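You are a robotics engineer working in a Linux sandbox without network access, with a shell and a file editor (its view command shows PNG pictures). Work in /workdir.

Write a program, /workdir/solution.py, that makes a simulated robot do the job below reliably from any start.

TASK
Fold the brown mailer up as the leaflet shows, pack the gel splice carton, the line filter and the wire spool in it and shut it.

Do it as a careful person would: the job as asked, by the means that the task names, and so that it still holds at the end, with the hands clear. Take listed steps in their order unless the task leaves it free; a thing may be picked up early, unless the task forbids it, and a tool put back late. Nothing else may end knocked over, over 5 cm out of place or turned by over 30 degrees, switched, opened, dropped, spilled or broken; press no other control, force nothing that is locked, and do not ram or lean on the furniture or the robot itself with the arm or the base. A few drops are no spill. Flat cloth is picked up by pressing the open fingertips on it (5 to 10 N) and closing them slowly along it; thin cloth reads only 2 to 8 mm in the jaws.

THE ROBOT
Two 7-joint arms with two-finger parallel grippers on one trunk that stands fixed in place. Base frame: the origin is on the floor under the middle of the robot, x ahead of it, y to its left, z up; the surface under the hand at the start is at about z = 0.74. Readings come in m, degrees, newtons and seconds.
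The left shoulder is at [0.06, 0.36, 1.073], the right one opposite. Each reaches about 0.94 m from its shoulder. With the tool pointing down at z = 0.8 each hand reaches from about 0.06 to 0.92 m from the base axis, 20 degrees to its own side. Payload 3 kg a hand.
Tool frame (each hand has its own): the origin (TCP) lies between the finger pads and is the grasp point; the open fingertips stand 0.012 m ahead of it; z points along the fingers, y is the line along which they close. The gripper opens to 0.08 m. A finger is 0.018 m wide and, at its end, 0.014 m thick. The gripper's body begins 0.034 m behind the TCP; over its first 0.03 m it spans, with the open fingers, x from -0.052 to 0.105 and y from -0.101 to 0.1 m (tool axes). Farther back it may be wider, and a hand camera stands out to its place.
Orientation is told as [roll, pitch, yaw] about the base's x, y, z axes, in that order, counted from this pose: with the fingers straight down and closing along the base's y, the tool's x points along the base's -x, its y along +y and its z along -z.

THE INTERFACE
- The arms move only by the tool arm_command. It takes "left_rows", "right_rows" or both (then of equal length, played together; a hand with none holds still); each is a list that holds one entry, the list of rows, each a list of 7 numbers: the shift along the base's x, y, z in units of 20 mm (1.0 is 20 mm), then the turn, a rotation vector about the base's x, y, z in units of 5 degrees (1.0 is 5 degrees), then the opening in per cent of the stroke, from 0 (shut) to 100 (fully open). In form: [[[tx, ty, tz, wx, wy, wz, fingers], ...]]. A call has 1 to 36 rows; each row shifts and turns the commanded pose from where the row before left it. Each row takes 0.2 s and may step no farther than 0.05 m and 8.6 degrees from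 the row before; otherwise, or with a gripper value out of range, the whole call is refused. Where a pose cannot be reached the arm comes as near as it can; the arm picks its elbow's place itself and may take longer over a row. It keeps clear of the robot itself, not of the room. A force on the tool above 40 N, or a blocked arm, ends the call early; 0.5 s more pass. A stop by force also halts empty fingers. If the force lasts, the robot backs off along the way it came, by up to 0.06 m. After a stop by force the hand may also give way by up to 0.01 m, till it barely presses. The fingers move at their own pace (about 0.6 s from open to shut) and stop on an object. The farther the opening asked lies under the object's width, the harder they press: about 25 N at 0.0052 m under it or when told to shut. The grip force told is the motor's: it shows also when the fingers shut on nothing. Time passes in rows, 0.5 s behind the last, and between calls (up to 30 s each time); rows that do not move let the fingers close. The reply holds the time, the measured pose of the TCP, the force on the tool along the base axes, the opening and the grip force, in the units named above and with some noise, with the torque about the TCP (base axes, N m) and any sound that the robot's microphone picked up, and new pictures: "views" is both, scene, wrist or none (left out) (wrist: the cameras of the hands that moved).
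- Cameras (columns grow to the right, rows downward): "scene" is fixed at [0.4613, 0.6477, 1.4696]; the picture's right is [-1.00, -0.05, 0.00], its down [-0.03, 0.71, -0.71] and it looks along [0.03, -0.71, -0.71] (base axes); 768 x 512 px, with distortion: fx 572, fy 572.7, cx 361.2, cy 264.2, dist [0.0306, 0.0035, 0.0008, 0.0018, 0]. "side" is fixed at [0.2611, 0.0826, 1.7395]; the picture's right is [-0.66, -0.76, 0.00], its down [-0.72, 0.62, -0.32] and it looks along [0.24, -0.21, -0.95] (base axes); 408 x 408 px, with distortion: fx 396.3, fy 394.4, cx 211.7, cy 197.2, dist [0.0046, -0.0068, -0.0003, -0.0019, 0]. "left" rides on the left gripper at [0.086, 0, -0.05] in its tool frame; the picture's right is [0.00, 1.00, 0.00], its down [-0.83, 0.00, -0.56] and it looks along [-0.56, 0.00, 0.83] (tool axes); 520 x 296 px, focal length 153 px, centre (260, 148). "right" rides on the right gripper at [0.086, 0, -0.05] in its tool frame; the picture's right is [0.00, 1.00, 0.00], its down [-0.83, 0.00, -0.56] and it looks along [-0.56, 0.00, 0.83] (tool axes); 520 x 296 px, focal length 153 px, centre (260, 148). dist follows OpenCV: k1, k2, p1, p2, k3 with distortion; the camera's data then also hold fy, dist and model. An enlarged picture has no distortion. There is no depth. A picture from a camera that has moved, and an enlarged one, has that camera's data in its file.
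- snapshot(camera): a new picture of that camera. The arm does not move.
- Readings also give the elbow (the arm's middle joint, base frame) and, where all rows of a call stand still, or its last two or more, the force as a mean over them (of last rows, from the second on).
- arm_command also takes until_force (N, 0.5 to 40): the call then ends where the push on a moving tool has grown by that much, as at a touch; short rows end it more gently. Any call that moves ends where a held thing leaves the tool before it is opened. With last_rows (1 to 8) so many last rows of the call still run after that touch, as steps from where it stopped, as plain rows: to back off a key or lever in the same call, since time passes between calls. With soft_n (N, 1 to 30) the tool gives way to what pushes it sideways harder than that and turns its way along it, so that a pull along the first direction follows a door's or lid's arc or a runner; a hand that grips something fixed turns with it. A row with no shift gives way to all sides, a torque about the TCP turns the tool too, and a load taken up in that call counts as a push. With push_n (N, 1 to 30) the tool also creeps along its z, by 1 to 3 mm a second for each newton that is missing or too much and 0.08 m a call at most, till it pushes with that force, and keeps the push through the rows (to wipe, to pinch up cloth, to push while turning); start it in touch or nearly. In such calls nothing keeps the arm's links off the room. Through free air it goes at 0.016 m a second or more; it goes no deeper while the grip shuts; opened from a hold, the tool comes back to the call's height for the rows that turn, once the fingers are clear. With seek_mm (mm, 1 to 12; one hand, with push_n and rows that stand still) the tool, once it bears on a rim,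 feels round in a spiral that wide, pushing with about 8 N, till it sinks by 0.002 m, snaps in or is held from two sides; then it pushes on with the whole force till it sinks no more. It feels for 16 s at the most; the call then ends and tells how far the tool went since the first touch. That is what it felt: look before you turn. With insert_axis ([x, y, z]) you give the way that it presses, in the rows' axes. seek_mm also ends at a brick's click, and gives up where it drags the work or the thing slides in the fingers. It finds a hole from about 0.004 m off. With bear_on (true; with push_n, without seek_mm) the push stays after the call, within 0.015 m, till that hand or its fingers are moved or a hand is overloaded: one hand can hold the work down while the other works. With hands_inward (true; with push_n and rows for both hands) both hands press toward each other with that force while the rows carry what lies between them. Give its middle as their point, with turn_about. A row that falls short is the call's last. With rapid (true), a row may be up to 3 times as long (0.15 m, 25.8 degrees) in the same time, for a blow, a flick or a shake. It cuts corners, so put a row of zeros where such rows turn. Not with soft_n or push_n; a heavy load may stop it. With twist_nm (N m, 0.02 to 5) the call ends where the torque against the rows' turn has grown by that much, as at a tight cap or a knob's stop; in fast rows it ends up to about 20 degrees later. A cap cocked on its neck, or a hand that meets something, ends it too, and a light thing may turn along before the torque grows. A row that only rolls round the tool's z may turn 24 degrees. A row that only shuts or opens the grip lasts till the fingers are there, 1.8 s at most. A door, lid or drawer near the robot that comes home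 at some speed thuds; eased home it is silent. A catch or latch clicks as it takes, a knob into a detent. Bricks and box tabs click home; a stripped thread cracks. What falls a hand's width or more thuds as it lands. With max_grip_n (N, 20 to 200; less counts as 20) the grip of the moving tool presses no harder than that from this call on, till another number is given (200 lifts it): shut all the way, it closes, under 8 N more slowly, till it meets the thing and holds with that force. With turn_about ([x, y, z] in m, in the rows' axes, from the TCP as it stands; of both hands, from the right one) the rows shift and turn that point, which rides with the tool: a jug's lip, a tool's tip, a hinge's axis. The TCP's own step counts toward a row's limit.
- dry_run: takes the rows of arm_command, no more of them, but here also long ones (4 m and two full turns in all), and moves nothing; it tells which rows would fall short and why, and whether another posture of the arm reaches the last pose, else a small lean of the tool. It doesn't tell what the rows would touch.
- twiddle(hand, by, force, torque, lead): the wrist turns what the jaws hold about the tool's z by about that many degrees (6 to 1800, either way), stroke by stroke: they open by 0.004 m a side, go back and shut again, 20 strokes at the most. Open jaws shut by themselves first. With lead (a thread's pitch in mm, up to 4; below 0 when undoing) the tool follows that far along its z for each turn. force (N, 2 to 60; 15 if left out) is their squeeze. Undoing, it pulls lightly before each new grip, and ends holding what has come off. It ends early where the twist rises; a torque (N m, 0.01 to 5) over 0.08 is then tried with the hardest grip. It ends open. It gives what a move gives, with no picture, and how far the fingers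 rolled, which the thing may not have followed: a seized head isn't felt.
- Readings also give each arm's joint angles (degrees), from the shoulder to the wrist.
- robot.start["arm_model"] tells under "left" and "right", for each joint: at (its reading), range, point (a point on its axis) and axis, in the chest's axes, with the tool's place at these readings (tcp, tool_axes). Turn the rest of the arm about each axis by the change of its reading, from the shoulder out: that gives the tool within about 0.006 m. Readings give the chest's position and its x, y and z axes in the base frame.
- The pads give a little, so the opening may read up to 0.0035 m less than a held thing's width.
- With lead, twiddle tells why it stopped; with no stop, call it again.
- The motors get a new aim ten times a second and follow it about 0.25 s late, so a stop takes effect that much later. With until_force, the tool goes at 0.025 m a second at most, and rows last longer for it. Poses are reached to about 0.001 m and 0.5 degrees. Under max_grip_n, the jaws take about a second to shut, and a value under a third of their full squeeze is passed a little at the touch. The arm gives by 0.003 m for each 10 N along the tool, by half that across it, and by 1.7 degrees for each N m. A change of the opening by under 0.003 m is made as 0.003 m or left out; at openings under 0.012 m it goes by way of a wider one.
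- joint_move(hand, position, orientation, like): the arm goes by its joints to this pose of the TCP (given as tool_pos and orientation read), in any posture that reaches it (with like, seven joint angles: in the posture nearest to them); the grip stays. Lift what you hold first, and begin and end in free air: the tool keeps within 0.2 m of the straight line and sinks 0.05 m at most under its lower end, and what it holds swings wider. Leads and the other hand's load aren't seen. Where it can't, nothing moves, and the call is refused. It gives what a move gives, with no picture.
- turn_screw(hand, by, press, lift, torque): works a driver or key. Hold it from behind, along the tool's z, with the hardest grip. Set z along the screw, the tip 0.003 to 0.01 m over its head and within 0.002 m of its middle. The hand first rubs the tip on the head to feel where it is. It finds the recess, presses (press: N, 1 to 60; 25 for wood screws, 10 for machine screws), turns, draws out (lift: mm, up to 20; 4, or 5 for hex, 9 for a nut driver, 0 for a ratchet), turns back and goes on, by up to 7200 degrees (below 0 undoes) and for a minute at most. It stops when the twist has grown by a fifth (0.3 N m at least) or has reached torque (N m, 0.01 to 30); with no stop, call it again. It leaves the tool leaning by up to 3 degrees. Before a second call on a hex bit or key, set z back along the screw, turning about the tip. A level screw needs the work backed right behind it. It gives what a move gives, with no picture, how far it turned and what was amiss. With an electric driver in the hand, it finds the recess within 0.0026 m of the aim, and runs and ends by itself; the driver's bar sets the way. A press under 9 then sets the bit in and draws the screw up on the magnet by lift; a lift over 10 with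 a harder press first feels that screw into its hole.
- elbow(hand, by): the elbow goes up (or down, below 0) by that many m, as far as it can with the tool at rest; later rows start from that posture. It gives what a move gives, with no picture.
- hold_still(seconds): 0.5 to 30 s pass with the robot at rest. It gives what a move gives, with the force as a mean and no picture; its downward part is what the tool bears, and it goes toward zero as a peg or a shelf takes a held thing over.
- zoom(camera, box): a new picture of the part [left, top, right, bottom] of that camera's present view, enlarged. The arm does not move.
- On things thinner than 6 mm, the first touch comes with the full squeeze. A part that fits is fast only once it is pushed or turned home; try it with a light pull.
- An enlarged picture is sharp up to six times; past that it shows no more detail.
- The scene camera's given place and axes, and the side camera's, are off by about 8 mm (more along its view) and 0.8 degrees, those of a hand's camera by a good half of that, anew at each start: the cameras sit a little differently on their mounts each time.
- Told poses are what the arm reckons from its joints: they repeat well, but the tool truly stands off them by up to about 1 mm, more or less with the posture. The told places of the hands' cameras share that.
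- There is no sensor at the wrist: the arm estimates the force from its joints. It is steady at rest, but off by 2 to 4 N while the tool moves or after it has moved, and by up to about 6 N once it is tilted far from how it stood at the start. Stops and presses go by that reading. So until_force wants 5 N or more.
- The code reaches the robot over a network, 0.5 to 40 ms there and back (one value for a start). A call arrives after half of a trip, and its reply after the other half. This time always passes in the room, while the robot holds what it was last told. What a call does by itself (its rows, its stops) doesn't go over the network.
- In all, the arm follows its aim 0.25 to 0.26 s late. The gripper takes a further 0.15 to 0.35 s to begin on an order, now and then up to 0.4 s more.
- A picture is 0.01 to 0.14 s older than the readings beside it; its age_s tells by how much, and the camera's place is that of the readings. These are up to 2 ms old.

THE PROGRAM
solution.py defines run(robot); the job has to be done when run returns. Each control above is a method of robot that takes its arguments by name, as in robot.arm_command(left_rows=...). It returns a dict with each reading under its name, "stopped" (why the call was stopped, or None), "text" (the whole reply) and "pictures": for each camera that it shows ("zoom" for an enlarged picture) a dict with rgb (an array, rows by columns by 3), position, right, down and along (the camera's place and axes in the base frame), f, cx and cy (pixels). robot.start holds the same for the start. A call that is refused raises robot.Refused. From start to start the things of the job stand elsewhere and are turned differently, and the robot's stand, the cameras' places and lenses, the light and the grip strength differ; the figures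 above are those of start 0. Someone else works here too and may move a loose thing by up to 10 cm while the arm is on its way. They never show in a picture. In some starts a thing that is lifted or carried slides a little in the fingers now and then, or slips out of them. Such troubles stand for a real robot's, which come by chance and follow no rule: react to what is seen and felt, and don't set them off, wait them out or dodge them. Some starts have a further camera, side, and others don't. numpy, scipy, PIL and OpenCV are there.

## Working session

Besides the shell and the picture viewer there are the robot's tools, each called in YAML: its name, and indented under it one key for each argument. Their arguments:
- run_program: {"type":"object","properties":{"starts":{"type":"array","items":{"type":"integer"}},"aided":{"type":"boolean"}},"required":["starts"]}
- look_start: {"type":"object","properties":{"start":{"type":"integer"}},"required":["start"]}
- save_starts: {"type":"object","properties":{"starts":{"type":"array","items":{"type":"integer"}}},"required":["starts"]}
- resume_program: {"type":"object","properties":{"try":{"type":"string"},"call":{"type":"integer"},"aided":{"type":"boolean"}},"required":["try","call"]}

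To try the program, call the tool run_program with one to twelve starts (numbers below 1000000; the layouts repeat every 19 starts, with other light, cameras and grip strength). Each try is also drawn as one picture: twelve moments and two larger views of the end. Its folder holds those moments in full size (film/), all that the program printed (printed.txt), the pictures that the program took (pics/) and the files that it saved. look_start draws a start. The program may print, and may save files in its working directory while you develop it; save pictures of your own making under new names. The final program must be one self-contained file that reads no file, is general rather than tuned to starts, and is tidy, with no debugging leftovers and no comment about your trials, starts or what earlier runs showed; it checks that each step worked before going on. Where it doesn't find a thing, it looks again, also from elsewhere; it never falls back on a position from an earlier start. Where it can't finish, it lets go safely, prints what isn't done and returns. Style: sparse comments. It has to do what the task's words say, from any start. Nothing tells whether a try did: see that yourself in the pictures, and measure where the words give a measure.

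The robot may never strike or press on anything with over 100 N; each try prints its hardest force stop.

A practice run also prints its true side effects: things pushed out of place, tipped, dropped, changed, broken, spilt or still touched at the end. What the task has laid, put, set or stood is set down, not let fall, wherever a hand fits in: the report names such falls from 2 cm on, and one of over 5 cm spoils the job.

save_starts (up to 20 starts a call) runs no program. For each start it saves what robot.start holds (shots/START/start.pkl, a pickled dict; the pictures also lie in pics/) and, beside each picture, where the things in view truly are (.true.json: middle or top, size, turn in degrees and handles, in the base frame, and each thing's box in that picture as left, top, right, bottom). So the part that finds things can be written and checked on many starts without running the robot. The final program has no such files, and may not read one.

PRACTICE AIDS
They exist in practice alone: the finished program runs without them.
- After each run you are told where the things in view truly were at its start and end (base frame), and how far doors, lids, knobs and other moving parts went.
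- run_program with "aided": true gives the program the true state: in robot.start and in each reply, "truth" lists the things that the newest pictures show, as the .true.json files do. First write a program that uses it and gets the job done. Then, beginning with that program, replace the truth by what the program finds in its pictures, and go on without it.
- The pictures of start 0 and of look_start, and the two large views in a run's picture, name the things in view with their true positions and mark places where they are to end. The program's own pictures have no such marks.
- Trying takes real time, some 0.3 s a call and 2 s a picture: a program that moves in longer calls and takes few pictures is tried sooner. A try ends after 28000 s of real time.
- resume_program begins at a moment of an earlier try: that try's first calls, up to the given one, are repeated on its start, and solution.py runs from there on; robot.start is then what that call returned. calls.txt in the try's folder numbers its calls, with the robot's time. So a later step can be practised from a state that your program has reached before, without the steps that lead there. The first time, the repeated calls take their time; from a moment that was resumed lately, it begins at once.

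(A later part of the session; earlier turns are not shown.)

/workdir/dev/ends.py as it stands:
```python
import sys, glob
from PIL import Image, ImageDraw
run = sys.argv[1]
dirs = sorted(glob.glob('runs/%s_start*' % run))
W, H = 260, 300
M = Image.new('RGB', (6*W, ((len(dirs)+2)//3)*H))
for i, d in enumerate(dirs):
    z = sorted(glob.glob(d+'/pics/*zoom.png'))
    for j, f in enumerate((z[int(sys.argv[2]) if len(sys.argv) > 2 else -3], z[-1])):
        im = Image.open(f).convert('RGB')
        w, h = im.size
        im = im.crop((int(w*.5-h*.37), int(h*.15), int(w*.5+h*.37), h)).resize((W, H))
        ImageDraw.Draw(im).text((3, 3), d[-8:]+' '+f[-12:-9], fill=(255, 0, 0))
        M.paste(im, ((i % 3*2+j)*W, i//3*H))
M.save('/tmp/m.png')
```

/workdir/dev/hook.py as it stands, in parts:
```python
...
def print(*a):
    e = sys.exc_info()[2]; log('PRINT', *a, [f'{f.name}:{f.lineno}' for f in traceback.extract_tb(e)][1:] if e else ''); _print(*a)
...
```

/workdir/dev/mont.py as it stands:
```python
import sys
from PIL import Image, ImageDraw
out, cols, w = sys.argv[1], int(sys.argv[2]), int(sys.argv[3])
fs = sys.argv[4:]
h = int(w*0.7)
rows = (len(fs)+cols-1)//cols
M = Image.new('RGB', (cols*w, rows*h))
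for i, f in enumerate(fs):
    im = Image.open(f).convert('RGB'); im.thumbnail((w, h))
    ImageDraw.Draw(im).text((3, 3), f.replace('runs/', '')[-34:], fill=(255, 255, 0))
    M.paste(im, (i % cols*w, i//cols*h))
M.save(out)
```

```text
truly, at the start (base frame, m): brown mailer middle [0.552, 0.057, 0.741], turned 109.0 degrees; gel splice carton middle [0.379, -0.243, 0.748], turned -127.0 degrees; brown mailer inside top [0.549, 0.055, 0.743], turned 109.0 degrees; line filter middle [0.649, -0.231, 0.749], turned 94.0 degrees; wire spool middle [0.683, 0.26, 0.748], turned -74.0 degrees; brown mailer right front ear middle [0.597, 0.185, 0.741], turned to -0.0 degrees (shut 90.0, open 0.0); brown mailer right outer wall middle [0.513, 0.172, 0.741], turned to -0.0 degrees (shut 90.0, open 0.0); brown mailer right wall top middle [0.501, 0.207, 0.741], turned to -0.0 degrees (shut 90.0, open 0.0); brown mailer right inner wall middle [0.49, 0.241, 0.741], turned to -0.0 degrees (shut 90.0, open 0.0); brown mailer front wall middle [0.632, 0.084, 0.741], turned to 0.0 degrees (shut 90.0, open 0.0); brown mailer left lid wing middle [0.426, -0.094, 0.741], turned to 0.0 degrees (shut 90.0, open 0.0); brown mailer right back ear middle [0.439, 0.132, 0.741], turned to 0.0 degrees (shut 90.0, open 0.0); brown mailer left back ear middle [0.508, -0.072, 0.741], turned to 0.0 degrees (shut 90.0, open 0.0); brown mailer left inner wall middle [0.615, -0.128, 0.741], turned to -0.0 degrees (shut 90.0, open 0.0); brown mailer left wall top middle [0.604, -0.094, 0.741], turned to -0.0 degrees (shut 90.0, open 0.0); brown mailer back wall middle [0.472, 0.029, 0.741], turned to -0.0 degrees (shut 90.0, open 0.0)
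truly, at the end (base frame, m): brown mailer middle [0.432, -0.002, 0.741], turned -89.0 degrees; gel splice carton middle [0.434, -0.025, 0.751], turned -179.0 degrees; brown mailer inside top [0.436, -0.002, 0.743], turned -89.0 degrees; line filter middle [0.433, 0.023, 0.752], turned 1.0 degrees; wire spool middle [0.427, -0.024, 0.768], turned -43.0 degrees; brown mailer left wall top middle [0.43, 0.083, 0.808], turned to 93.1 degrees (shut 90.0, open 0.0); brown mailer right wall top middle [0.433, -0.088, 0.808], turned to 93.2 degrees (shut 90.0, open 0.0); brown mailer left outer wall middle [0.43, 0.086, 0.775], turned to 89.6 degrees (shut 90.0, open 0.0); brown mailer left front ear middle [0.401, 0.082, 0.774], turned to 89.4 degrees (shut 90.0, open 0.0); brown mailer right outer wall middle [0.433, -0.091, 0.775], turned to 89.6 degrees (shut 90.0, open 0.0); brown mailer left inner wall middle [0.43, 0.079, 0.776], turned to 86.3 degrees (shut 90.0, open 0.0); brown mailer left lid wing middle [0.432, 0.072, 0.782], turned to 94.8 degrees (shut 90.0, open 0.0); brown mailer left back ear middle [0.458, 0.083, 0.773], turned to 89.5 degrees (shut 90.0, open 0.0); brown mailer right front ear middle [0.404, -0.088, 0.774], turned to 89.8 degrees (shut 90.0, open 0.0); brown mailer right inner wall middle [0.433, -0.084, 0.775], turned to 86.1 degrees (shut 90.0, open 0.0); brown mailer right lid wing middle [0.435, -0.078, 0.782], turned to 93.1 degrees (shut 90.0, open 0.0)
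truly, parts that move: brown mailer right front ear turns from 90 (shut) to 0 (open) degrees: -0 at the start, -14.4 to 160.6 on the way, 89.8 at the end; brown mailer right outer wall turns from 90 (shut) to 0 (open) degrees: -0 at the start, -0 to 90.4 on the way, 89.6 at the end; brown mailer right wall top turns from 90 (shut) to 0 (open) degrees: -0 at the start, -0.1 to 98.1 on the way, 93.2 at the end; brown mailer right inner wall turns from 90 (shut) to 0 (open) degrees: -0 at the start, -0 to 100.2 on the way, 86.1 at the end; brown mailer front wall turns from 90 (shut) to 0 (open) degrees: 0 at the start, 0 to 142 on the way, 89.3 at the end; brown mailer left lid wing turns from 90 (shut) to 0 (open) degrees: 0 at the start, -0.4 to 160.7 on the way, 94.8 at the end; brown mailer right back ear turns from 90 (shut) to 0 (open) degrees: 0 at the start, 0 to 154 on the way, 89.5 at the end; brown mailer left back ear turns from 90 (shut) to 0 (open) degrees: 0 at the start, 0 to 156.5 on the way, 89.5 at the end
The mailer is folded, packed and shut.

start 40003: the program ran to its end; ended at 682 s after 370 calls; force stops 0; side effects: none; picture: runs/087_start40003/film.png
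truly, at the start (base frame, m): brown mailer middle [0.446, 0.049, 0.741], turned -92.0 degrees; gel splice carton middle [0.58, -0.149, 0.748], turned -104.0 degrees; brown mailer inside top [0.45, 0.049, 0.743], turned -92.0 degrees; line filter middle [0.361, -0.244, 0.749], turned 73.0 degrees; wire spool middle [0.724, 0.236, 0.748], turned -102.0 degrees; brown mailer right inner wall middle [0.44, -0.146, 0.741], turned to -0.0 degrees (shut 90.0, open 0.0); brown mailer right wall top middle [0.441, -0.11, 0.741], turned to -0.0 degrees (shut 90.0, open 0.0); brown mailer right back ear middle [0.526, -0.061, 0.741], turned to 0.0 degrees (shut 90.0, open 0.0); brown mailer right outer wall middle [0.442, -0.073, 0.741], turned to -0.0 degrees (shut 90.0, open 0.0); brown mailer left back ear middle [0.533, 0.154, 0.741], turned to 0.0 degrees (shut 90.0, open 0.0); brown mailer left wall top middle [0.451, 0.208, 0.741], turned to -0.0 degrees (shut 90.0, open 0.0); brown mailer left inner wall middle [0.453, 0.244, 0.741], turned to -0.0 degrees (shut 90.0, open 0.0); brown mailer left lid wing middle [0.618, 0.145, 0.741], turned to 0.0 degrees (shut 90.0, open 0.0); brown mailer right lid wing middle [0.611, -0.058, 0.741], turned to 0.0 degrees (shut 90.0, open 0.0); brown mailer left outer wall middle [0.45, 0.171, 0.741], turned to -0.0 degrees (shut 90.0, open 0.0); brown mailer right front ear middle [0.359, -0.056, 0.741], turned to -0.0 degrees (shut 90.0, open 0.0)
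truly, at the end (base frame, m): brown mailer middle [0.433, 0.031, 0.741], turned -90.0 degrees; gel splice carton middle [0.436, 0.007, 0.751], turned -180.0 degrees; brown mailer inside top [0.437, 0.031, 0.743], turned -90.0 degrees; line filter middle [0.435, 0.057, 0.752], turned 0.0 degrees; wire spool middle [0.428, 0.009, 0.768], turned -72.0 degrees; brown mailer left wall top middle [0.433, 0.116, 0.808], turned to 91.7 degrees (shut 90.0, open 0.0); brown mailer right wall top middle [0.434, -0.054, 0.808], turned to 93.6 degrees (shut 90.0, open 0.0); brown mailer left outer wall middle [0.433, 0.12, 0.775], turned to 89.6 degrees (shut 90.0, open 0.0); brown mailer left front ear middle [0.404, 0.116, 0.774], turned to 89.4 degrees (shut 90.0, open 0.0); brown mailer right outer wall middle [0.434, -0.058, 0.775], turned to 89.6 degrees (shut 90.0, open 0.0); brown mailer left inner wall middle [0.433, 0.112, 0.776], turned to 87.7 degrees (shut 90.0, open 0.0); brown mailer left lid wing middle [0.435, 0.106, 0.782], turned to 94.7 degrees (shut 90.0, open 0.0); brown mailer left back ear middle [0.461, 0.116, 0.773], turned to 89.5 degrees (shut 90.0, open 0.0); brown mailer right front ear middle [0.405, -0.054, 0.774], turned to 89.7 degrees (shut 90.0, open 0.0); brown mailer right inner wall middle [0.434, -0.05, 0.775], turned to 85.7 degrees (shut 90.0, open 0.0); brown mailer right lid wing middle [0.436, -0.044, 0.782], turned to 93.8 degrees (shut 90.0, open 0.0)
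truly, parts that move: brown mailer right inner wall turns from 90 (shut) to 0 (open) degrees: -0 at the start, -0 to 99.7 on the way, 85.7 at the end; brown mailer right wall top turns from 90 (shut) to 0 (open) degrees: -0 at the start, -0 to 98.7 on the way, 93.6 at the end; brown mailer right back ear turns from 90 (shut) to 0 (open) degrees: 0 at the start, 0 to 154.1 on the way, 89.5 at the end; brown mailer right outer wall turns from 90 (shut) to 0 (open) degrees: -0 at the start, -0 to 90.4 on the way, 89.6 at the end; brown mailer left back ear turns from 90 (shut) to 0 (open) degrees: 0 at the start, 0 to 155 on the way, 89.5 at the end; brown mailer left wall top turns from 90 (shut) to 0 (open) degrees: -0 at the start, -0 to 97.9 on the way, 91.7 at the end; brown mailer left inner wall turns from 90 (shut) to 0 (open) degrees: -0 at the start, -0 to 111.2 on the way, 87.7 at the end; brown mailer left lid wing turns from 90 (shut) to 0 (open) degrees: 0 at the start, -0.8 to 163.4 on the way, 94.7 at the end
The mailer is folded, packed and shut.

start 123456: the program ran to its end; ended at 697 s after 372 calls; force stops 0; side effects: none; picture: runs/087_start123456/film.png
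truly, at the start (base frame, m): brown mailer middle [0.418, 0.014, 0.741], turned -123.0 degrees; gel splice carton middle [0.407, -0.345, 0.748], turned 72.0 degrees; brown mailer inside top [0.422, 0.012, 0.743], turned -123.0 degrees; line filter middle [0.496, -0.265, 0.749], turned 28.0 degrees; wire spool middle [0.519, 0.321, 0.748], turned 153.0 degrees; brown mailer left inner wall middle [0.525, 0.178, 0.741], turned to -0.0 degrees (shut 90.0, open 0.0); brown mailer left wall top middle [0.505, 0.148, 0.741], turned to -0.0 degrees (shut 90.0, open 0.0); brown mailer left back ear middle [0.547, 0.059, 0.741], turned to 0.0 degrees (shut 90.0, open 0.0); brown mailer left outer wall middle [0.485, 0.117, 0.741], turned to -0.0 degrees (shut 90.0, open 0.0); brown mailer left lid wing middle [0.615, 0.008, 0.741], turned to 0.0 degrees (shut 90.0, open 0.0); brown mailer left front ear middle [0.407, 0.15, 0.741], turned to -0.0 degrees (shut 90.0, open 0.0); brown mailer back wall middle [0.49, -0.032, 0.741], turned to -0.0 degrees (shut 90.0, open 0.0); brown mailer lid middle [0.56, -0.078, 0.741], turned to -0.0 degrees (shut 90.0, open 0.0); leaflet middle [0.804, -0.035, 0.873], turned -82.0 degrees; brown mailer front wall middle [0.347, 0.061, 0.741], turned to 0.0 degrees (shut 90.0, open 0.0); brown mailer right lid wing middle [0.504, -0.162, 0.741], turned to 0.0 degrees (shut 90.0, open 0.0)
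truly, at the end (base frame, m): brown mailer middle [0.386, -0.003, 0.741], turned -88.0 degrees; gel splice carton middle [0.39, -0.026, 0.751], turned 1.0 degrees; brown mailer inside top [0.39, -0.003, 0.743], turned -88.0 degrees; line filter middle [0.385, 0.024, 0.752], turned 1.0 degrees; wire spool middle [0.38, -0.025, 0.768], turned -175.0 degrees; brown mailer left wall top middle [0.383, 0.082, 0.808], turned to 91.7 degrees (shut 90.0, open 0.0); brown mailer right wall top middle [0.389, -0.088, 0.808], turned to 90.6 degrees (shut 90.0, open 0.0); brown mailer left outer wall middle [0.383, 0.085, 0.775], turned to 89.6 degrees (shut 90.0, open 0.0); brown mailer right outer wall middle [0.389, -0.092, 0.775], turned to 89.6 degrees (shut 90.0, open 0.0); brown mailer right front ear middle [0.36, -0.089, 0.774], turned to 89.6 degrees (shut 90.0, open 0.0); brown mailer left inner wall middle [0.383, 0.078, 0.776], turned to 87.6 degrees (shut 90.0, open 0.0); brown mailer left front ear middle [0.354, 0.081, 0.774], turned to 89.4 degrees (shut 90.0, open 0.0); brown mailer left back ear middle [0.412, 0.083, 0.773], turned to 89.5 degrees (shut 90.0, open 0.0); brown mailer left lid wing middle [0.386, 0.071, 0.782], turned to 96.6 degrees (shut 90.0, open 0.0); brown mailer right inner wall middle [0.389, -0.085, 0.776], turned to 88.8 degrees (shut 90.0, open 0.0); brown mailer right lid wing middle [0.391, -0.079, 0.782], turned to 93.2 degrees (shut 90.0, open 0.0)
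truly, parts that move: brown mailer left inner wall turns from 90 (shut) to 0 (open) degrees: -0 at the start, -0 to 107.8 on the way, 87.6 at the end; brown mailer left wall top turns from 90 (shut) to 0 (open) degrees: -0 at the start, -0.1 to 98.6 on the way, 91.7 at the end; brown mailer left back ear turns from 90 (shut) to 0 (open) degrees: 0 at the start, 0 to 155.1 on the way, 89.5 at the end; brown mailer left outer wall turns from 90 (shut) to 0 (open) degrees: -0 at the start, -0 to 90.5 on the way, 89.6 at the end; brown mailer left lid wing turns from 90 (shut) to 0 (open) degrees: 0 at the start, -1.8 to 162.8 on the way, 96.6 at the end; brown mailer left front ear turns from 90 (shut) to 0 (open) degrees: -0 at the start, -14.7 to 162.8 on the way, 89.4 at the end; brown mailer back wall turns from 90 (shut) to 0 (open) degrees: -0 at the start, -0.4 to 91.1 on the way, 91 at the end; brown mailer lid turns from 90 (shut) to 0 (open) degrees: -0 at the start, -13.3 to 91.5 on the way, 91.5 at the end
The mailer is folded, packed and shut.

start 777777: the program ran to its end; ended at 863 s after 489 calls; force stops 0; side effects: none; picture: runs/087_start777777/film.png
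truly, at the start (base frame, m): brown mailer middle [0.554, 0.042, 0.741], turned 148.0 degrees; gel splice carton middle [0.696, -0.29, 0.748], turned 11.0 degrees; brown mailer inside top [0.552, 0.039, 0.743], turned 148.0 degrees; line filter middle [0.555, -0.294, 0.749], turned 88.0 degrees; wire spool middle [0.606, 0.26, 0.748], turned -86.0 degrees; brown mailer right front ear middle [0.506, 0.17, 0.741], turned to -0.0 degrees (shut 90.0, open 0.0); brown mailer left lid wing middle [0.552, -0.154, 0.741], turned to 0.0 degrees (shut 90.0, open 0.0); brown mailer front wall middle [0.598, 0.114, 0.741], turned to 0.0 degrees (shut 90.0, open 0.0); brown mailer tuck flap middle [0.423, -0.169, 0.741], turned to -0.0 degrees (shut 90.0, open 0.0); brown mailer left front ear middle [0.689, 0.057, 0.741], turned to -0.0 degrees (shut 90.0, open 0.0); brown mailer right outer wall middle [0.45, 0.106, 0.741], turned to -0.0 degrees (shut 90.0, open 0.0); brown mailer lid middle [0.465, -0.101, 0.741], turned to -0.0 degrees (shut 90.0, open 0.0); brown mailer right wall top middle [0.419, 0.126, 0.741], turned to -0.0 degrees (shut 90.0, open 0.0); brown mailer left back ear middle [0.601, -0.085, 0.741], turned to 0.0 degrees (shut 90.0, open 0.0); brown mailer right inner wall middle [0.388, 0.145, 0.741], turned to -0.0 degrees (shut 90.0, open 0.0); splice tray middle [0.685, 0.475, 0.745], turned -1.0 degrees
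truly, at the end (base frame, m): brown mailer middle [0.445, 0.004, 0.741], turned -86.0 degrees; gel splice carton middle [0.445, -0.019, 0.751], turned 5.0 degrees; brown mailer inside top [0.449, 0.004, 0.743], turned -86.0 degrees; line filter middle [0.443, 0.032, 0.752], turned 4.0 degrees; wire spool middle [0.441, -0.016, 0.768], turned 22.0 degrees; brown mailer left wall top middle [0.438, 0.089, 0.808], turned to 91.6 degrees (shut 90.0, open 0.0); brown mailer right wall top middle [0.451, -0.081, 0.808], turned to 91.9 degrees (shut 90.0, open 0.0); brown mailer left outer wall middle [0.438, 0.092, 0.775], turned to 89.6 degrees (shut 90.0, open 0.0); brown mailer right outer wall middle [0.451, -0.084, 0.775], turned to 89.6 degrees (shut 90.0, open 0.0); brown mailer right front ear middle [0.422, -0.083, 0.774], turned to 89.7 degrees (shut 90.0, open 0.0); brown mailer right inner wall middle [0.451, -0.077, 0.776], turned to 87.5 degrees (shut 90.0, open 0.0); brown mailer left inner wall middle [0.439, 0.085, 0.776], turned to 87.8 degrees (shut 90.0, open 0.0); brown mailer left front ear middle [0.409, 0.087, 0.774], turned to 89.4 degrees (shut 90.0, open 0.0); brown mailer left back ear middle [0.466, 0.091, 0.773], turned to 89.5 degrees (shut 90.0, open 0.0); brown mailer right lid wing middle [0.452, -0.071, 0.782], turned to 94.4 degrees (shut 90.0, open 0.0); brown mailer left lid wing middle [0.441, 0.079, 0.782], turned to 94.9 degrees (shut 90.0, open 0.0)
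truly, parts that move: brown mailer right front ear turns from 90 (shut) to 0 (open) degrees: -0 at the start, -12.7 to 161.2 on the way, 89.7 at the end; brown mailer left lid wing turns from 90 (shut) to 0 (open) degrees: 0 at the start, -0.6 to 159.1 on the way, 94.9 at the end; brown mailer front wall turns from 90 (shut) to 0 (open) degrees: 0 at the start, 0 to 141.2 on the way, 89.3 at the end; brown mailer tuck flap turns from 90 (shut) to 0 (open) degrees: -0 at the start, -0 to 122.6 on the way, 88.2 at the end; brown mailer left front ear turns from 90 (shut) to 0 (open) degrees: -0 at the start, -12.7 to 161.5 on the way, 89.4 at the end; brown mailer right outer wall turns from 90 (shut) to 0 (open) degrees: -0 at the start, -0 to 90.5 on the way, 89.6 at the end; brown mailer lid turns from 90 (shut) to 0 (open) degrees: -0 at the start, -12.9 to 91.5 on the way, 91.4 at the end; brown mailer right wall top turns from 90 (shut) to 0 (open) degrees: -0 at the start, -0.2 to 97.8 on the way, 91.9 at the end
pack the wire spool: the wire spool is not in the mailer
pack the wire spool: the wire spool is not in the mailer
The mailer is folded, packed and shut.
```

```bash
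cd /workdir && python3 dev/ends.py 087; md5sum solution.py; grep -n -i "stop" runs/087_start117/calls.txt | head
```

```text
920edc5f55431b5a7ee71e2e543ed962  solution.py
```

View /tmp/m.png

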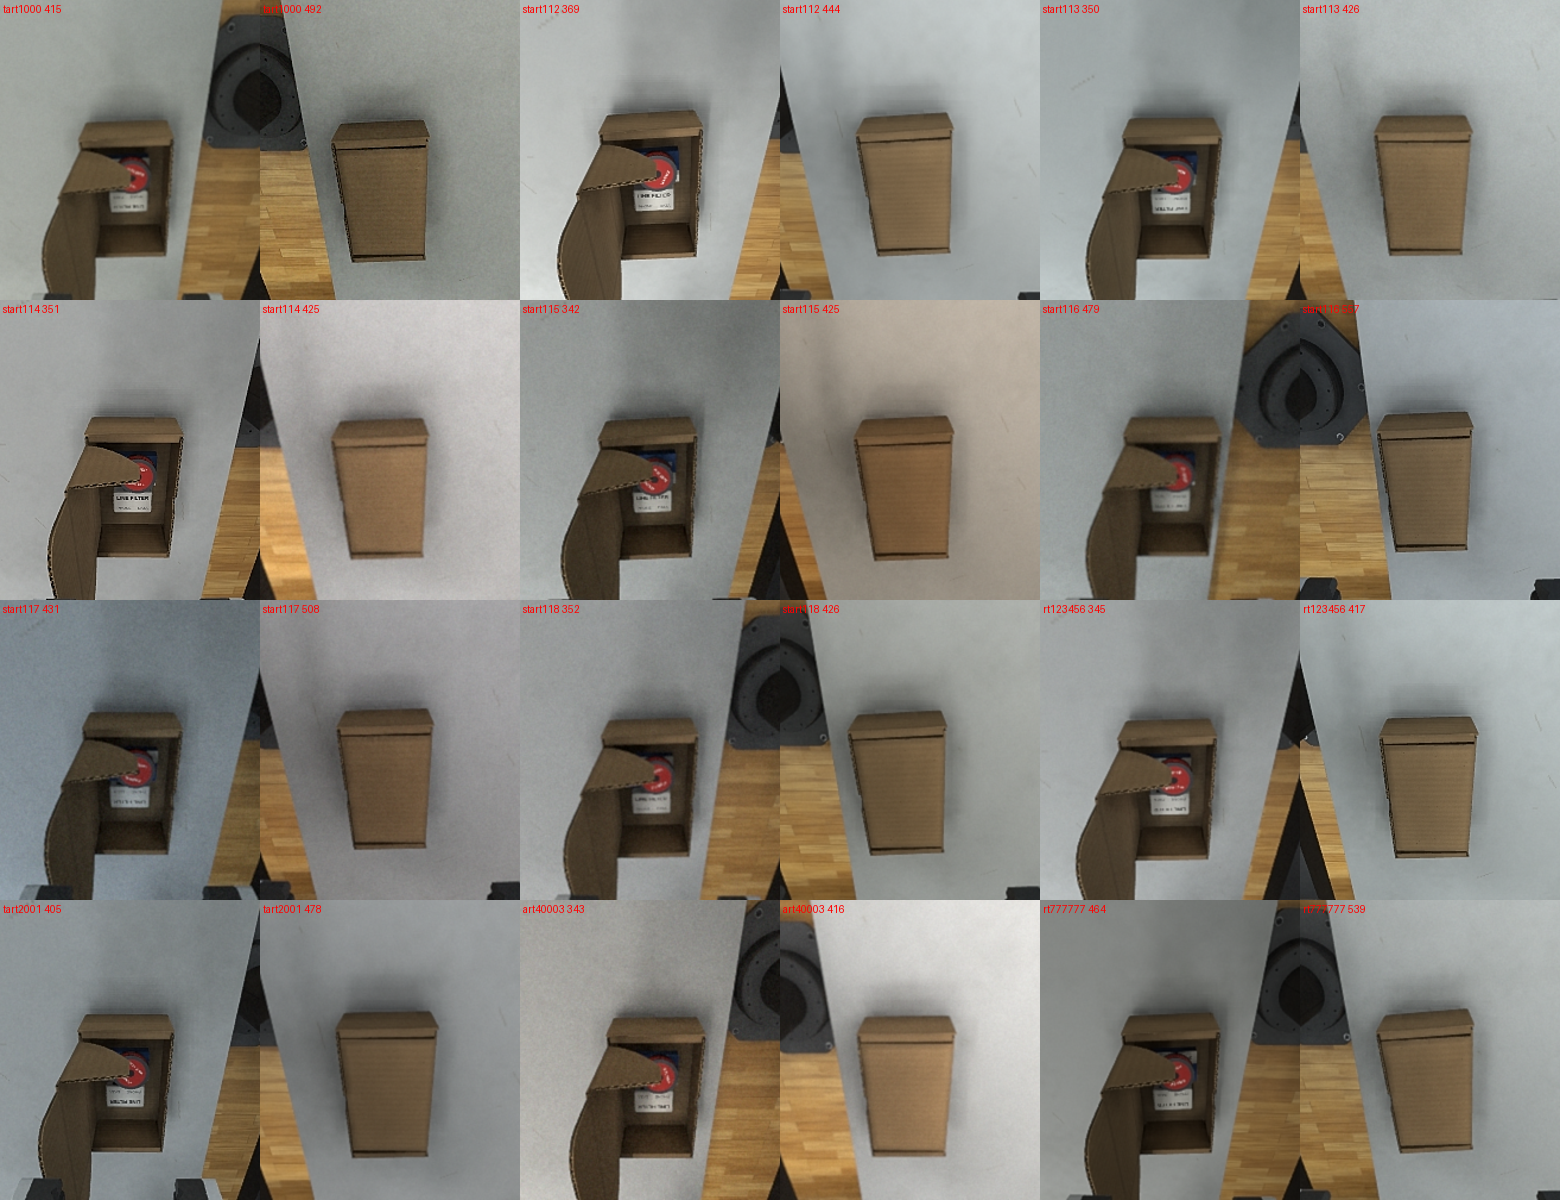

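```bash
cd /workdir && grep -v -E "s (arm_command|zoom|hold_still)$" runs/087_start117/calls.txt | head -20; ls runs/087_start117/film; for s in 116 777777; do ls runs/087_start$s/pics/*zoom.png | tail -22 | xargs -n1 basename | cut -c1-3 | tr '\n' ' '; echo; done; grep -n -E "truth|open\(|pickle|imwrite|\.save|TODO|start [0-9]|DEBUG" solution.py; grep -n "#" solution.py; python3 -m pyflakes solution.py 2>/dev/null | head
```

```text
79 129.2 s joint_move
110 209.8 s joint_move
119 228.0 s joint_move
133 268.6 s joint_move
162 328.0 s joint_move
194 390.7 s joint_move
245 480.9 s joint_move
251 490.3 s joint_move
299 569.3 s joint_move
319 602.7 s joint_move
337 632.2 s joint_move
356 662.8 s joint_move
404 763.2 s joint_move
00_0s.png
01_36s.png
02_63s.png
03_99s.png
04_148s.png
05_193s.png
06_278s.png
07_345s.png
08_479s.png
09_661s.png
10_734s.png
11_846s.png
268 281 322 328 373 376 391 393 410 413 421 423 426 428 433 436 453 455 477 479 504 557 
348 350 367 370 381 384 386 388 393 396 407 409 412 414 419 422 439 441 462 464 490 539 
1061:    keeper = None  # the hand that keeps the lid upright till a side is locked
1187:        # The tilted blank rides on its right wing, which lifts the lid as if the wall were raised a little.
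1270:                # The base creeps forward under the leaning lid, which lifts the back ear into the way.
1510:            # The base has slid out from under the lid.
```

View /workdir/runs/087_start117/film.png

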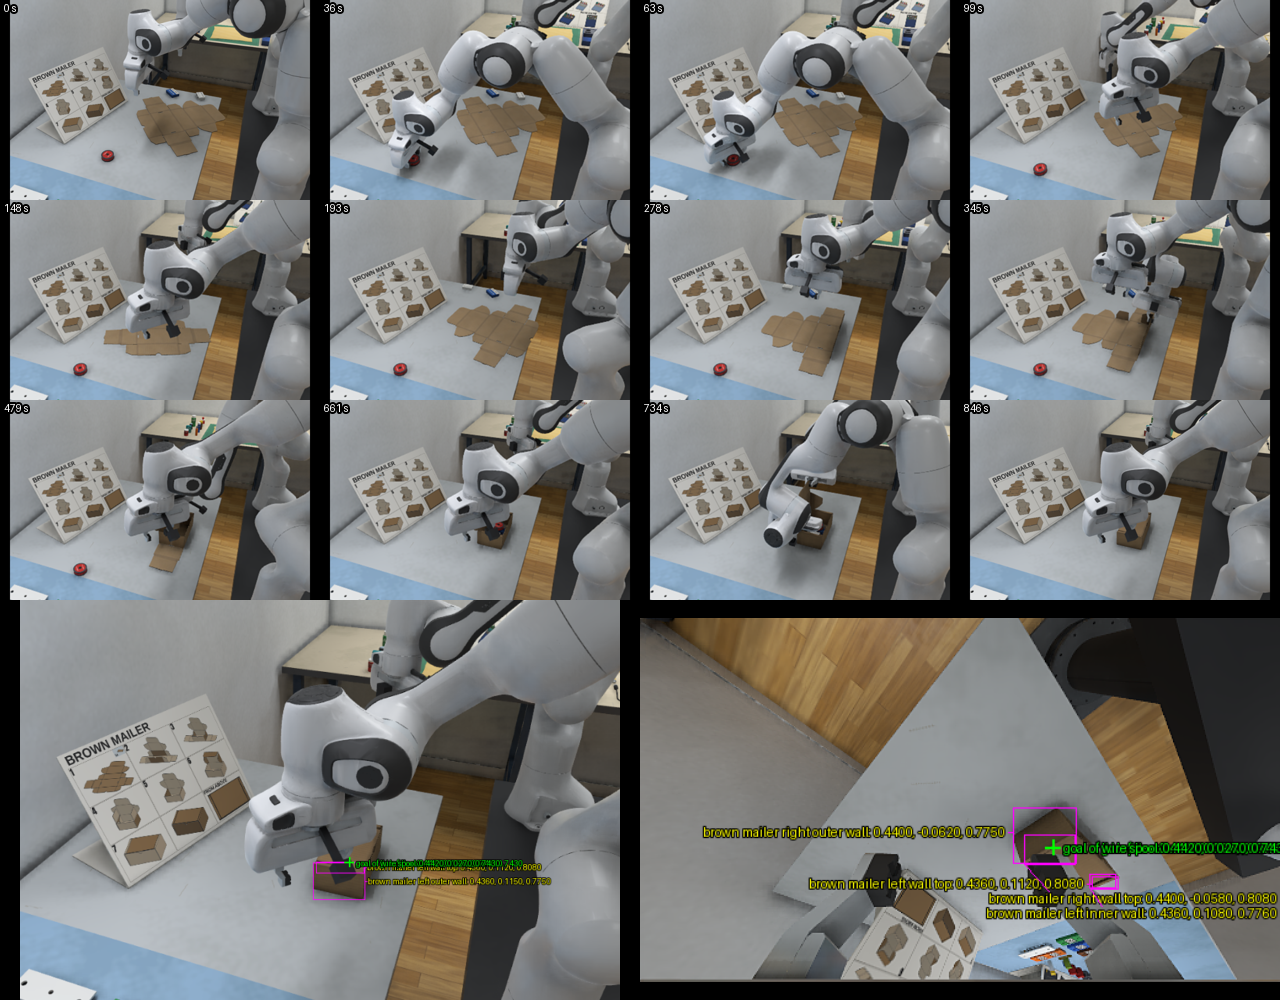

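```bash
cd /workdir && python3 dev/mont.py /tmp/m.png 5 320 $(ls runs/087_start117/pics/*zoom.png | head -20) runs/087_start116/pics/{413,421,428,436,453}_zoom.png runs/087_start777777/pics/{370,381,396,407,422}_zoom.png; cat dev/mk; cat dev/lg; cat dev/sum | head -30; sed -n 1,112p runs/087_start117/calls.txt | awk '{printf "%s:%s%s ", $1, $2, ($4=="zoom"?"Z":($4=="joint_move"?"J":($4=="hold_still"?"H":"")))}'
```

```text
#!/bin/bash
# mk FIRST LAST [run call]
cd /workdir; S=None; [ -n "$3" ] && S=$(cat runs/$(printf %03d $3)_*${5}/state$(printf %03d $4).txt)
(cat src/[a-f]_*.py dev/hook.py ${EXP:+dev/exp.py}; echo "FIRST,LAST=$1,$2"; echo "STATE=$S"; echo "TRACE=${TRACE:-None}") > solution.py; python3 -m py_compile solution.py 2>&1 | cut -c1-200 && python3 dev/names.py
#!/bin/bash
cd /workdir; if [ -z "$1" ] || [ "$1" = - ]; then d=$(ls -d runs/* | tail -1); else d=$(ls -d runs/$(printf %03d $1)_*$2 | head -1); fi; echo $d; cat $d/log.txt; echo
#!/bin/bash
# sum RUN: one line per start, with all that was unusual
cd /workdir; for d in runs/$(printf %03d $1)_*; do f=$d/log.txt
echo "== ${d##*_} push$(grep -c '^push' $f) park$(grep -c '^park' $f) $(grep -m1 -o 'front=[0-9/]*' $f) $(grep '## ' $f | sed -n 2p | grep -o 't[0-9]*$') $(tail -1 $f | cut -c1-80)"
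grep 'PRINT\|REFUSED\|limit\|blocked\|reach\|thud' $f | cut -c1-150; done
1:1.9 2:1.9Z 3:1.9Z 4:4.8 5:7.1 6:7.1Z 7:11.2 8:11.2Z 9:13.7 10:16.0 11:16.0Z 12:20.2 13:20.2Z 14:23.6 15:25.3 16:25.3Z 17:26.4 18:28.4 19:29.9 20:31.3 21:32.6 22:33.5 23:35.0 24:36.3 25:37.2 26:38.1 27:38.1Z 28:40.4 29:42.9 30:42.9Z 31:45.5 32:50.2 33:51.1 34:52.1H 35:54.5 36:54.5Z 37:57.0 38:58.0H 39:60.3 40:60.3Z 41:61.4 42:63.3 43:64.8 44:65.8 45:67.1 46:68.0 47:69.5 48:71.0 49:71.9 50:72.8 51:72.8Z 52:75.2 53:77.7 54:77.7Z 55:81.9 56:81.9Z 57:83.2 58:85.2 59:87.2 60:88.5 61:92.6 62:93.5 63:95.0 64:96.5 65:97.6 66:98.6 67:98.6Z 68:101.2 69:101.2Z 70:103.9 71:111.6 72:119.3 73:121.0 74:121.9 75:124.2 76:124.2Z 77:125.3 78:127.0 79:129.2J 80:130.2H 81:132.3 82:140.0 83:141.2 84:142.2 85:143.2H 86:145.4 87:145.5Z 88:148.3 89:150.9 90:158.7 91:166.4 92:168.5 93:169.4 94:171.7 95:171.7Z 96:172.8 97:175.3 98:183.0 99:190.3 100:191.2 101:192.9 102:192.9Z 103:195.0 104:200.5 105:201.4 106:203.2 107:205.5 108:205.5Z 109:207.9 110:209.8J 111:211.7 112:217.8 
```

View /tmp/m.png

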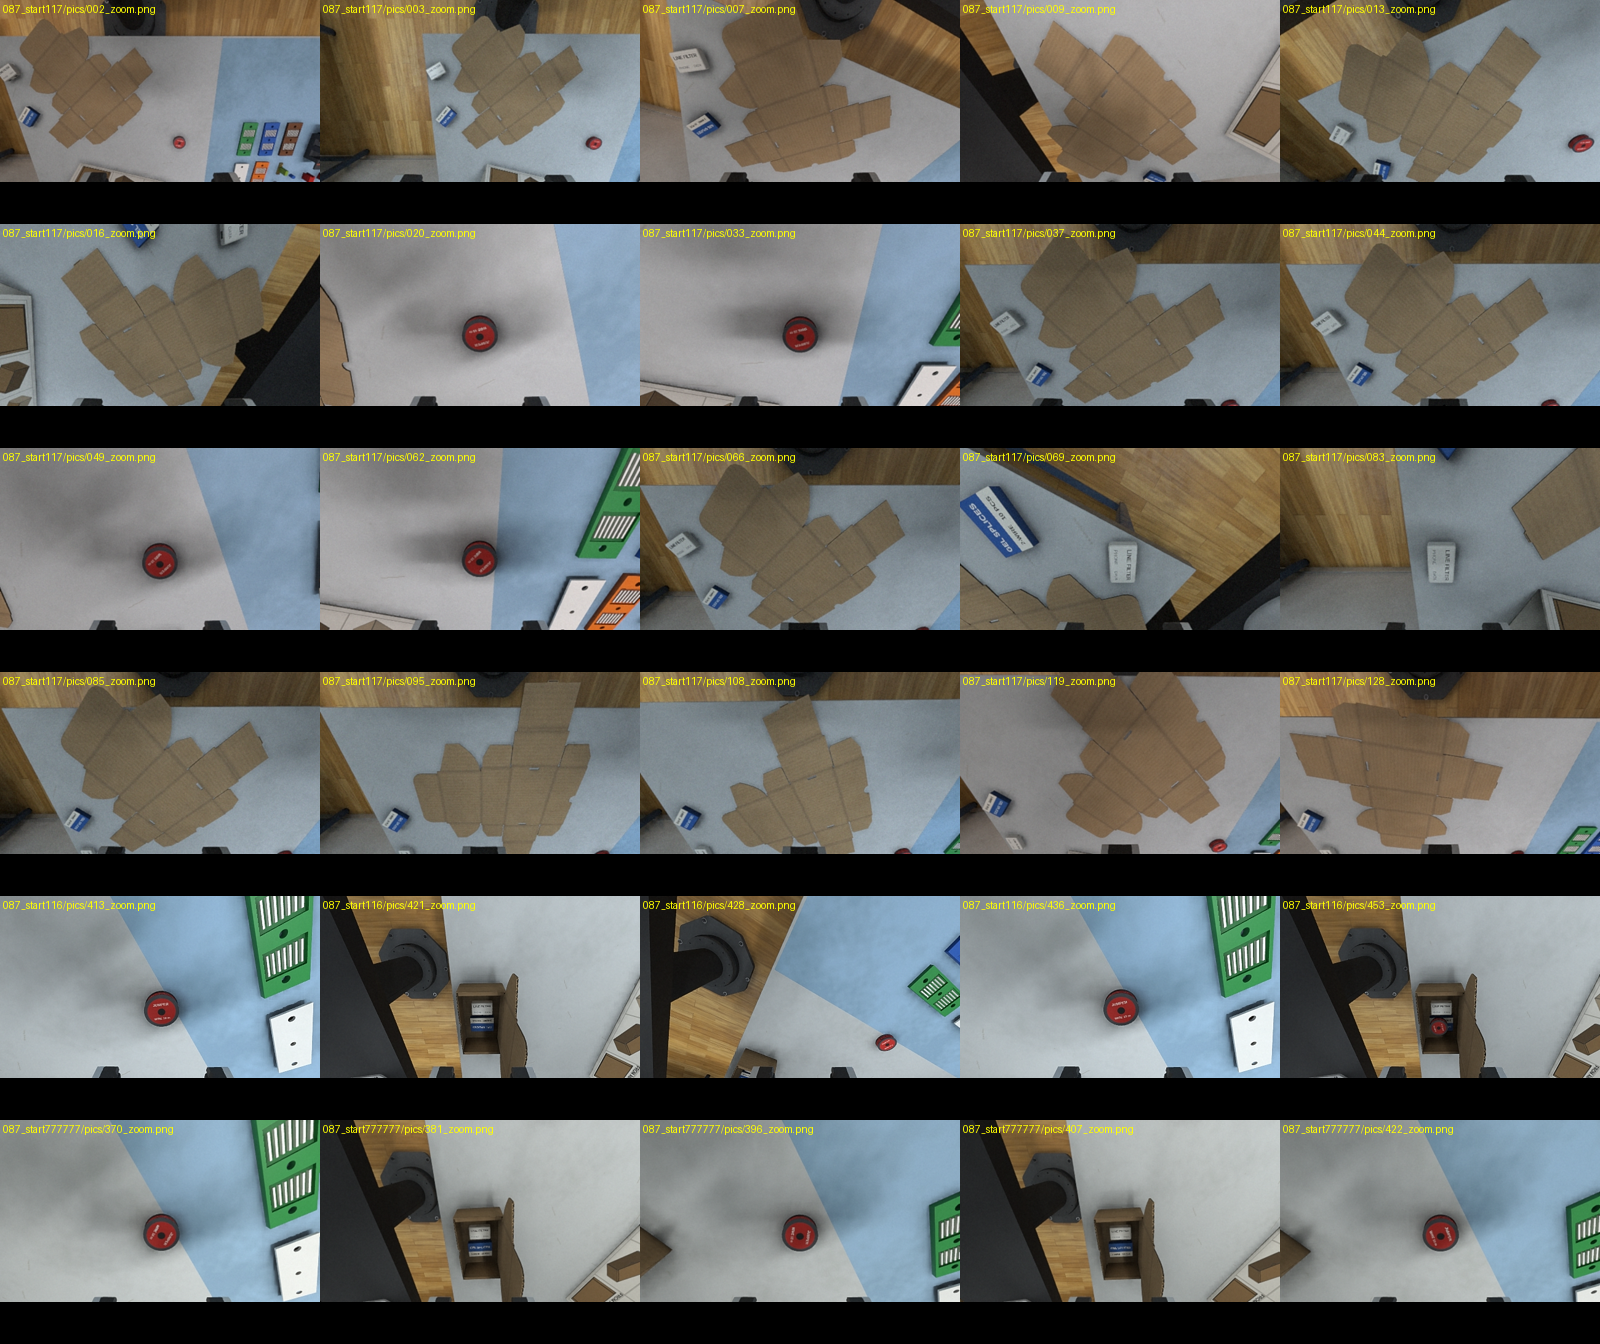

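```bash
cd /workdir && cp solution.py final_087.py && cat > solution.py <<'E'
def run(robot):
    print(robot.start['text'][:1500])
E
grep -n "class Arms" -A150 src/a_core.py | sed -n 1,190p
```

```text
115:class Arms:
116-    MID_YAW = {'left': -63, 'right': 55}
117-    SHOULDER = {'left': np.array([60, 360, 1073]), 'right': np.array([60, -360, 1073])}
118-
119-    def __init__(self, robot):
120-        self.robot, self.last = robot, robot.start
121-        self.aim = {h: self.measured(h)._replace(gap=min(80, self.width(h))) for h in HANDS}
122-        self.clicks = 0
123-        self.unsure = set()
124-
125-    def measured(self, hand):
126-        R = Rotation.from_euler('xyz', self.last[hand + '_orientation'], degrees=True).as_matrix()
127-        return Pose(1000 * np.array(self.last[hand + '_tool_pos']), R @ DOWN)
128-
129-    def width(self, hand):
130-        return 1000 * self.last[hand + '_width']
131-
132-    def force(self, hand):
133-        return np.array(self.last[hand + '_contact_force'])
134-
135-    def holds(self, hand):
136-        return self.width(hand) > self.aim[hand].gap + 1.5
137-
138-    def note(self, reply):
139-        self.last = reply
140-        self.clicks += 'click' in reply['text']
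141-
142-    def resync(self, hand):
143-        """After a stop or a press the aim is where the tool stands, less the arm's give."""
144-        p, R, _ = self.measured(hand)
145-        f, z = self.force(hand), R[:, 2]
146-        self.aim[hand] = Pose(p - 0.15 * (f + z * (z @ f)), R, self.aim[hand].gap)
147-        self.unsure.add(hand)
148-
149-    def plan(self, paths, step, swing):
150-        """Rows that take each hand through its poses, the hands keeping time with each other."""
151-        aim = dict(self.aim)
152-        rows = {h: [] for h in paths}
153-        for i in range(max(map(len, paths.values()))):
154-            legs = {}
155-            for h, path in paths.items():
156-                goal = path[i] if i < len(path) else STILL
157-                goal = Pose(*(old if new is None else new for old, new in zip(aim[h], goal)))
158-                legs[h] = goal.p - aim[h].p, rotvec(goal.R @ aim[h].R.T), np.clip(goal.gap / 0.8, 0, 100)
159-                aim[h] = goal
160-            size = max(max(np.linalg.norm(d) / step, np.linalg.norm(r) / swing) for d, r, _ in legs.values())
161-            n = max(1, int(np.ceil(size - 1e-6)))
162-            for h, (d, r, gap) in legs.items():
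163-                rows[h] += [[float(v) for v in (*d / n / 20, *r / n / 5, gap)]] * n
164-        return rows, aim
165-
166-    def move(self, paths, step=40, swing=8, **options):
167-        """Plays the paths; tells whether they ran to their end."""
168-        rows, self.aim = self.plan(paths, step, swing)
169-        count = len(rows[next(iter(rows))])
170-        for i in range(0, count, 36):
171-            self.note(self.robot.arm_command(**{h + '_rows': [r[i:i + 36]] for h, r in rows.items()}, **options))
172-            short, stopped = 'out of reach' in self.last['text'], self.last['stopped'] or ''
173-            overloaded = 'limit' in stopped or 'block' in stopped
174-            if short or stopped or 'push_n' in options:
175-                for h in HANDS if overloaded else rows:
176-                    self.resync(h)
177-                if short:
178-                    raise Trouble('a pose is out of reach')
179-                if overloaded:
180-                    raise (Trouble if any(h + ' hand' in stopped for h in rows) else Jolt)('a hand ran into something')
181-                return not stopped
182-        return True
183-
184-    def go(self, hand, *path, **options):
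185-        return self.move({hand: path}, **options)
186-
187-    def insist(self, hand, *path, **options):
188-        """Like go, but goes on after any stop short of an overload of this hand."""
189-        for _ in range(6):
190-            with suppress(Jolt):
191-                if self.go(hand, *path, **options):
192-                    return
193-        raise Trouble('the %s hand is held up' % hand)
194-
195-    def grip(self, hand, gap):
196-        self.go(hand, Pose(gap=gap), STILL, STILL)
197-
198-    def touch_down(self, hand):
199-        if self.go(hand, shifted(self.aim[hand], -14 * Z), step=1.5, until_force=6):
200-            raise Trouble('nothing was felt under the %s hand' % hand)
201-
202-    def lean_on(self, hand, force, rows=8, gap=None):
203-        """Pushes straight down, and goes on doing so till the hand is moved."""
204-        self.insist(hand, *[Pose(gap=gap)] * rows, push_n=force, bear_on=True, insert_axis=[0, 0, -1])
205-
206-    def bear_down(self, hand, force):
207-        for _ in range(8):
208-            missing = force - self.force(hand)[2]
209-            if missing < 2:
210-                break
211-            self.go(hand, shifted(self.aim[hand], -min(2, 0.2 * missing) * Z), STILL, STILL)
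212-
213-    def wait(self, seconds):
214-        self.note(self.robot.hold_still(seconds=seconds))
215-
216-    def yaw_and_lean(self, hand, R):
217-        up = -R[:, 2]
218-        axis = np.cross(Z, up)
219-        lean = axis / max(np.linalg.norm(axis), 1e-9) * np.degrees(np.arccos(np.clip(up[2], -1, 1)))
220-        flat = turn(-lean) @ R @ DOWN
221-        yaw = np.degrees(np.arctan2(flat[1, 0], flat[0, 0]))
222-        return self.MID_YAW[hand] + wrap(yaw - self.MID_YAW[hand]), lean
223-
224-    def reach(self, hand, pose):
225-        return np.linalg.norm(pose.p - 207 * pose.R[:, 2] - self.SHOULDER[hand], axis=-1)
226-
227-    def strained(self, hand, pose, room=0):
228-        """Whether the wrist would lie too near to the shoulder, or too far from it."""
229-        return abs(self.reach(hand, pose) - 552) > 230 - room
230-
231-    def eased(self, hand, pose):
232-        away = unit(np.cross(Z, pose.p - self.SHOULDER[hand])) * np.sign(552 - self.reach(hand, pose))
233-        for _ in range(20):
234-            if self.strained(hand, pose, 6):
235-                pose = pose._replace(R=turn(2 * away) @ pose.R)
236-        return pose
237-
238-    def arc(self, hand, start, goal):
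239-        """A straight way along which the wrist turns the way round that its joints allow."""
240-        (a, u), (b, v) = self.yaw_and_lean(hand, start.R), self.yaw_and_lean(hand, goal.R)
241-        shares = steps(0, 1, 1 / max(1, abs(b - a) / 23, np.linalg.norm(v - u) / 23, np.linalg.norm(goal.p - start.p) / 140))
242-        return [self.eased(hand, Pose(start.p + t * (goal.p - start.p), turn(u + t * (v - u)) @ turn((a + t * (b - a)) * Z) @ DOWN, goal.gap))
243-                for t in shares]
244-
245-    def drift(self, hand):
246-        off = np.subtract(self.last[hand + '_joint angles'], ELBOW_UP)
247-        return abs(off[2] - off[0]) / 2
248-
249-    def set_posture(self, hand, pose, like=ELBOW_UP):
250-        """Goes to the pose by the joints: left to drift, the elbow would bring later moves up against their ends."""
251-        angles = Rotation.from_matrix(pose.R @ DOWN).as_euler('xyz', degrees=True)
252-        with suppress(self.robot.Refused):
253-            self.note(self.robot.joint_move(hand=hand, position=(pose.p / 1000).tolist(), orientation=angles.tolist(), like=like))
254-            self.unsure.add(hand)
255-
256-    def travel(self, goals):
257-        """Moves through free air; goals holds a list of poses for each hand."""
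258-        unsure = self.unsure & set(goals)
259-        if unsure:
260-            self.wait(0.5)
261-            self.aim.update({h: self.measured(h)._replace(gap=self.aim[h].gap) for h in unsure})
262-            self.unsure -= unsure
263-        paths = {}
264-        for h, poses in goals.items():
265-            paths[h] = [q for a, b in zip([self.aim[h], *poses], poses) for q in self.arc(h, a, b)]
```

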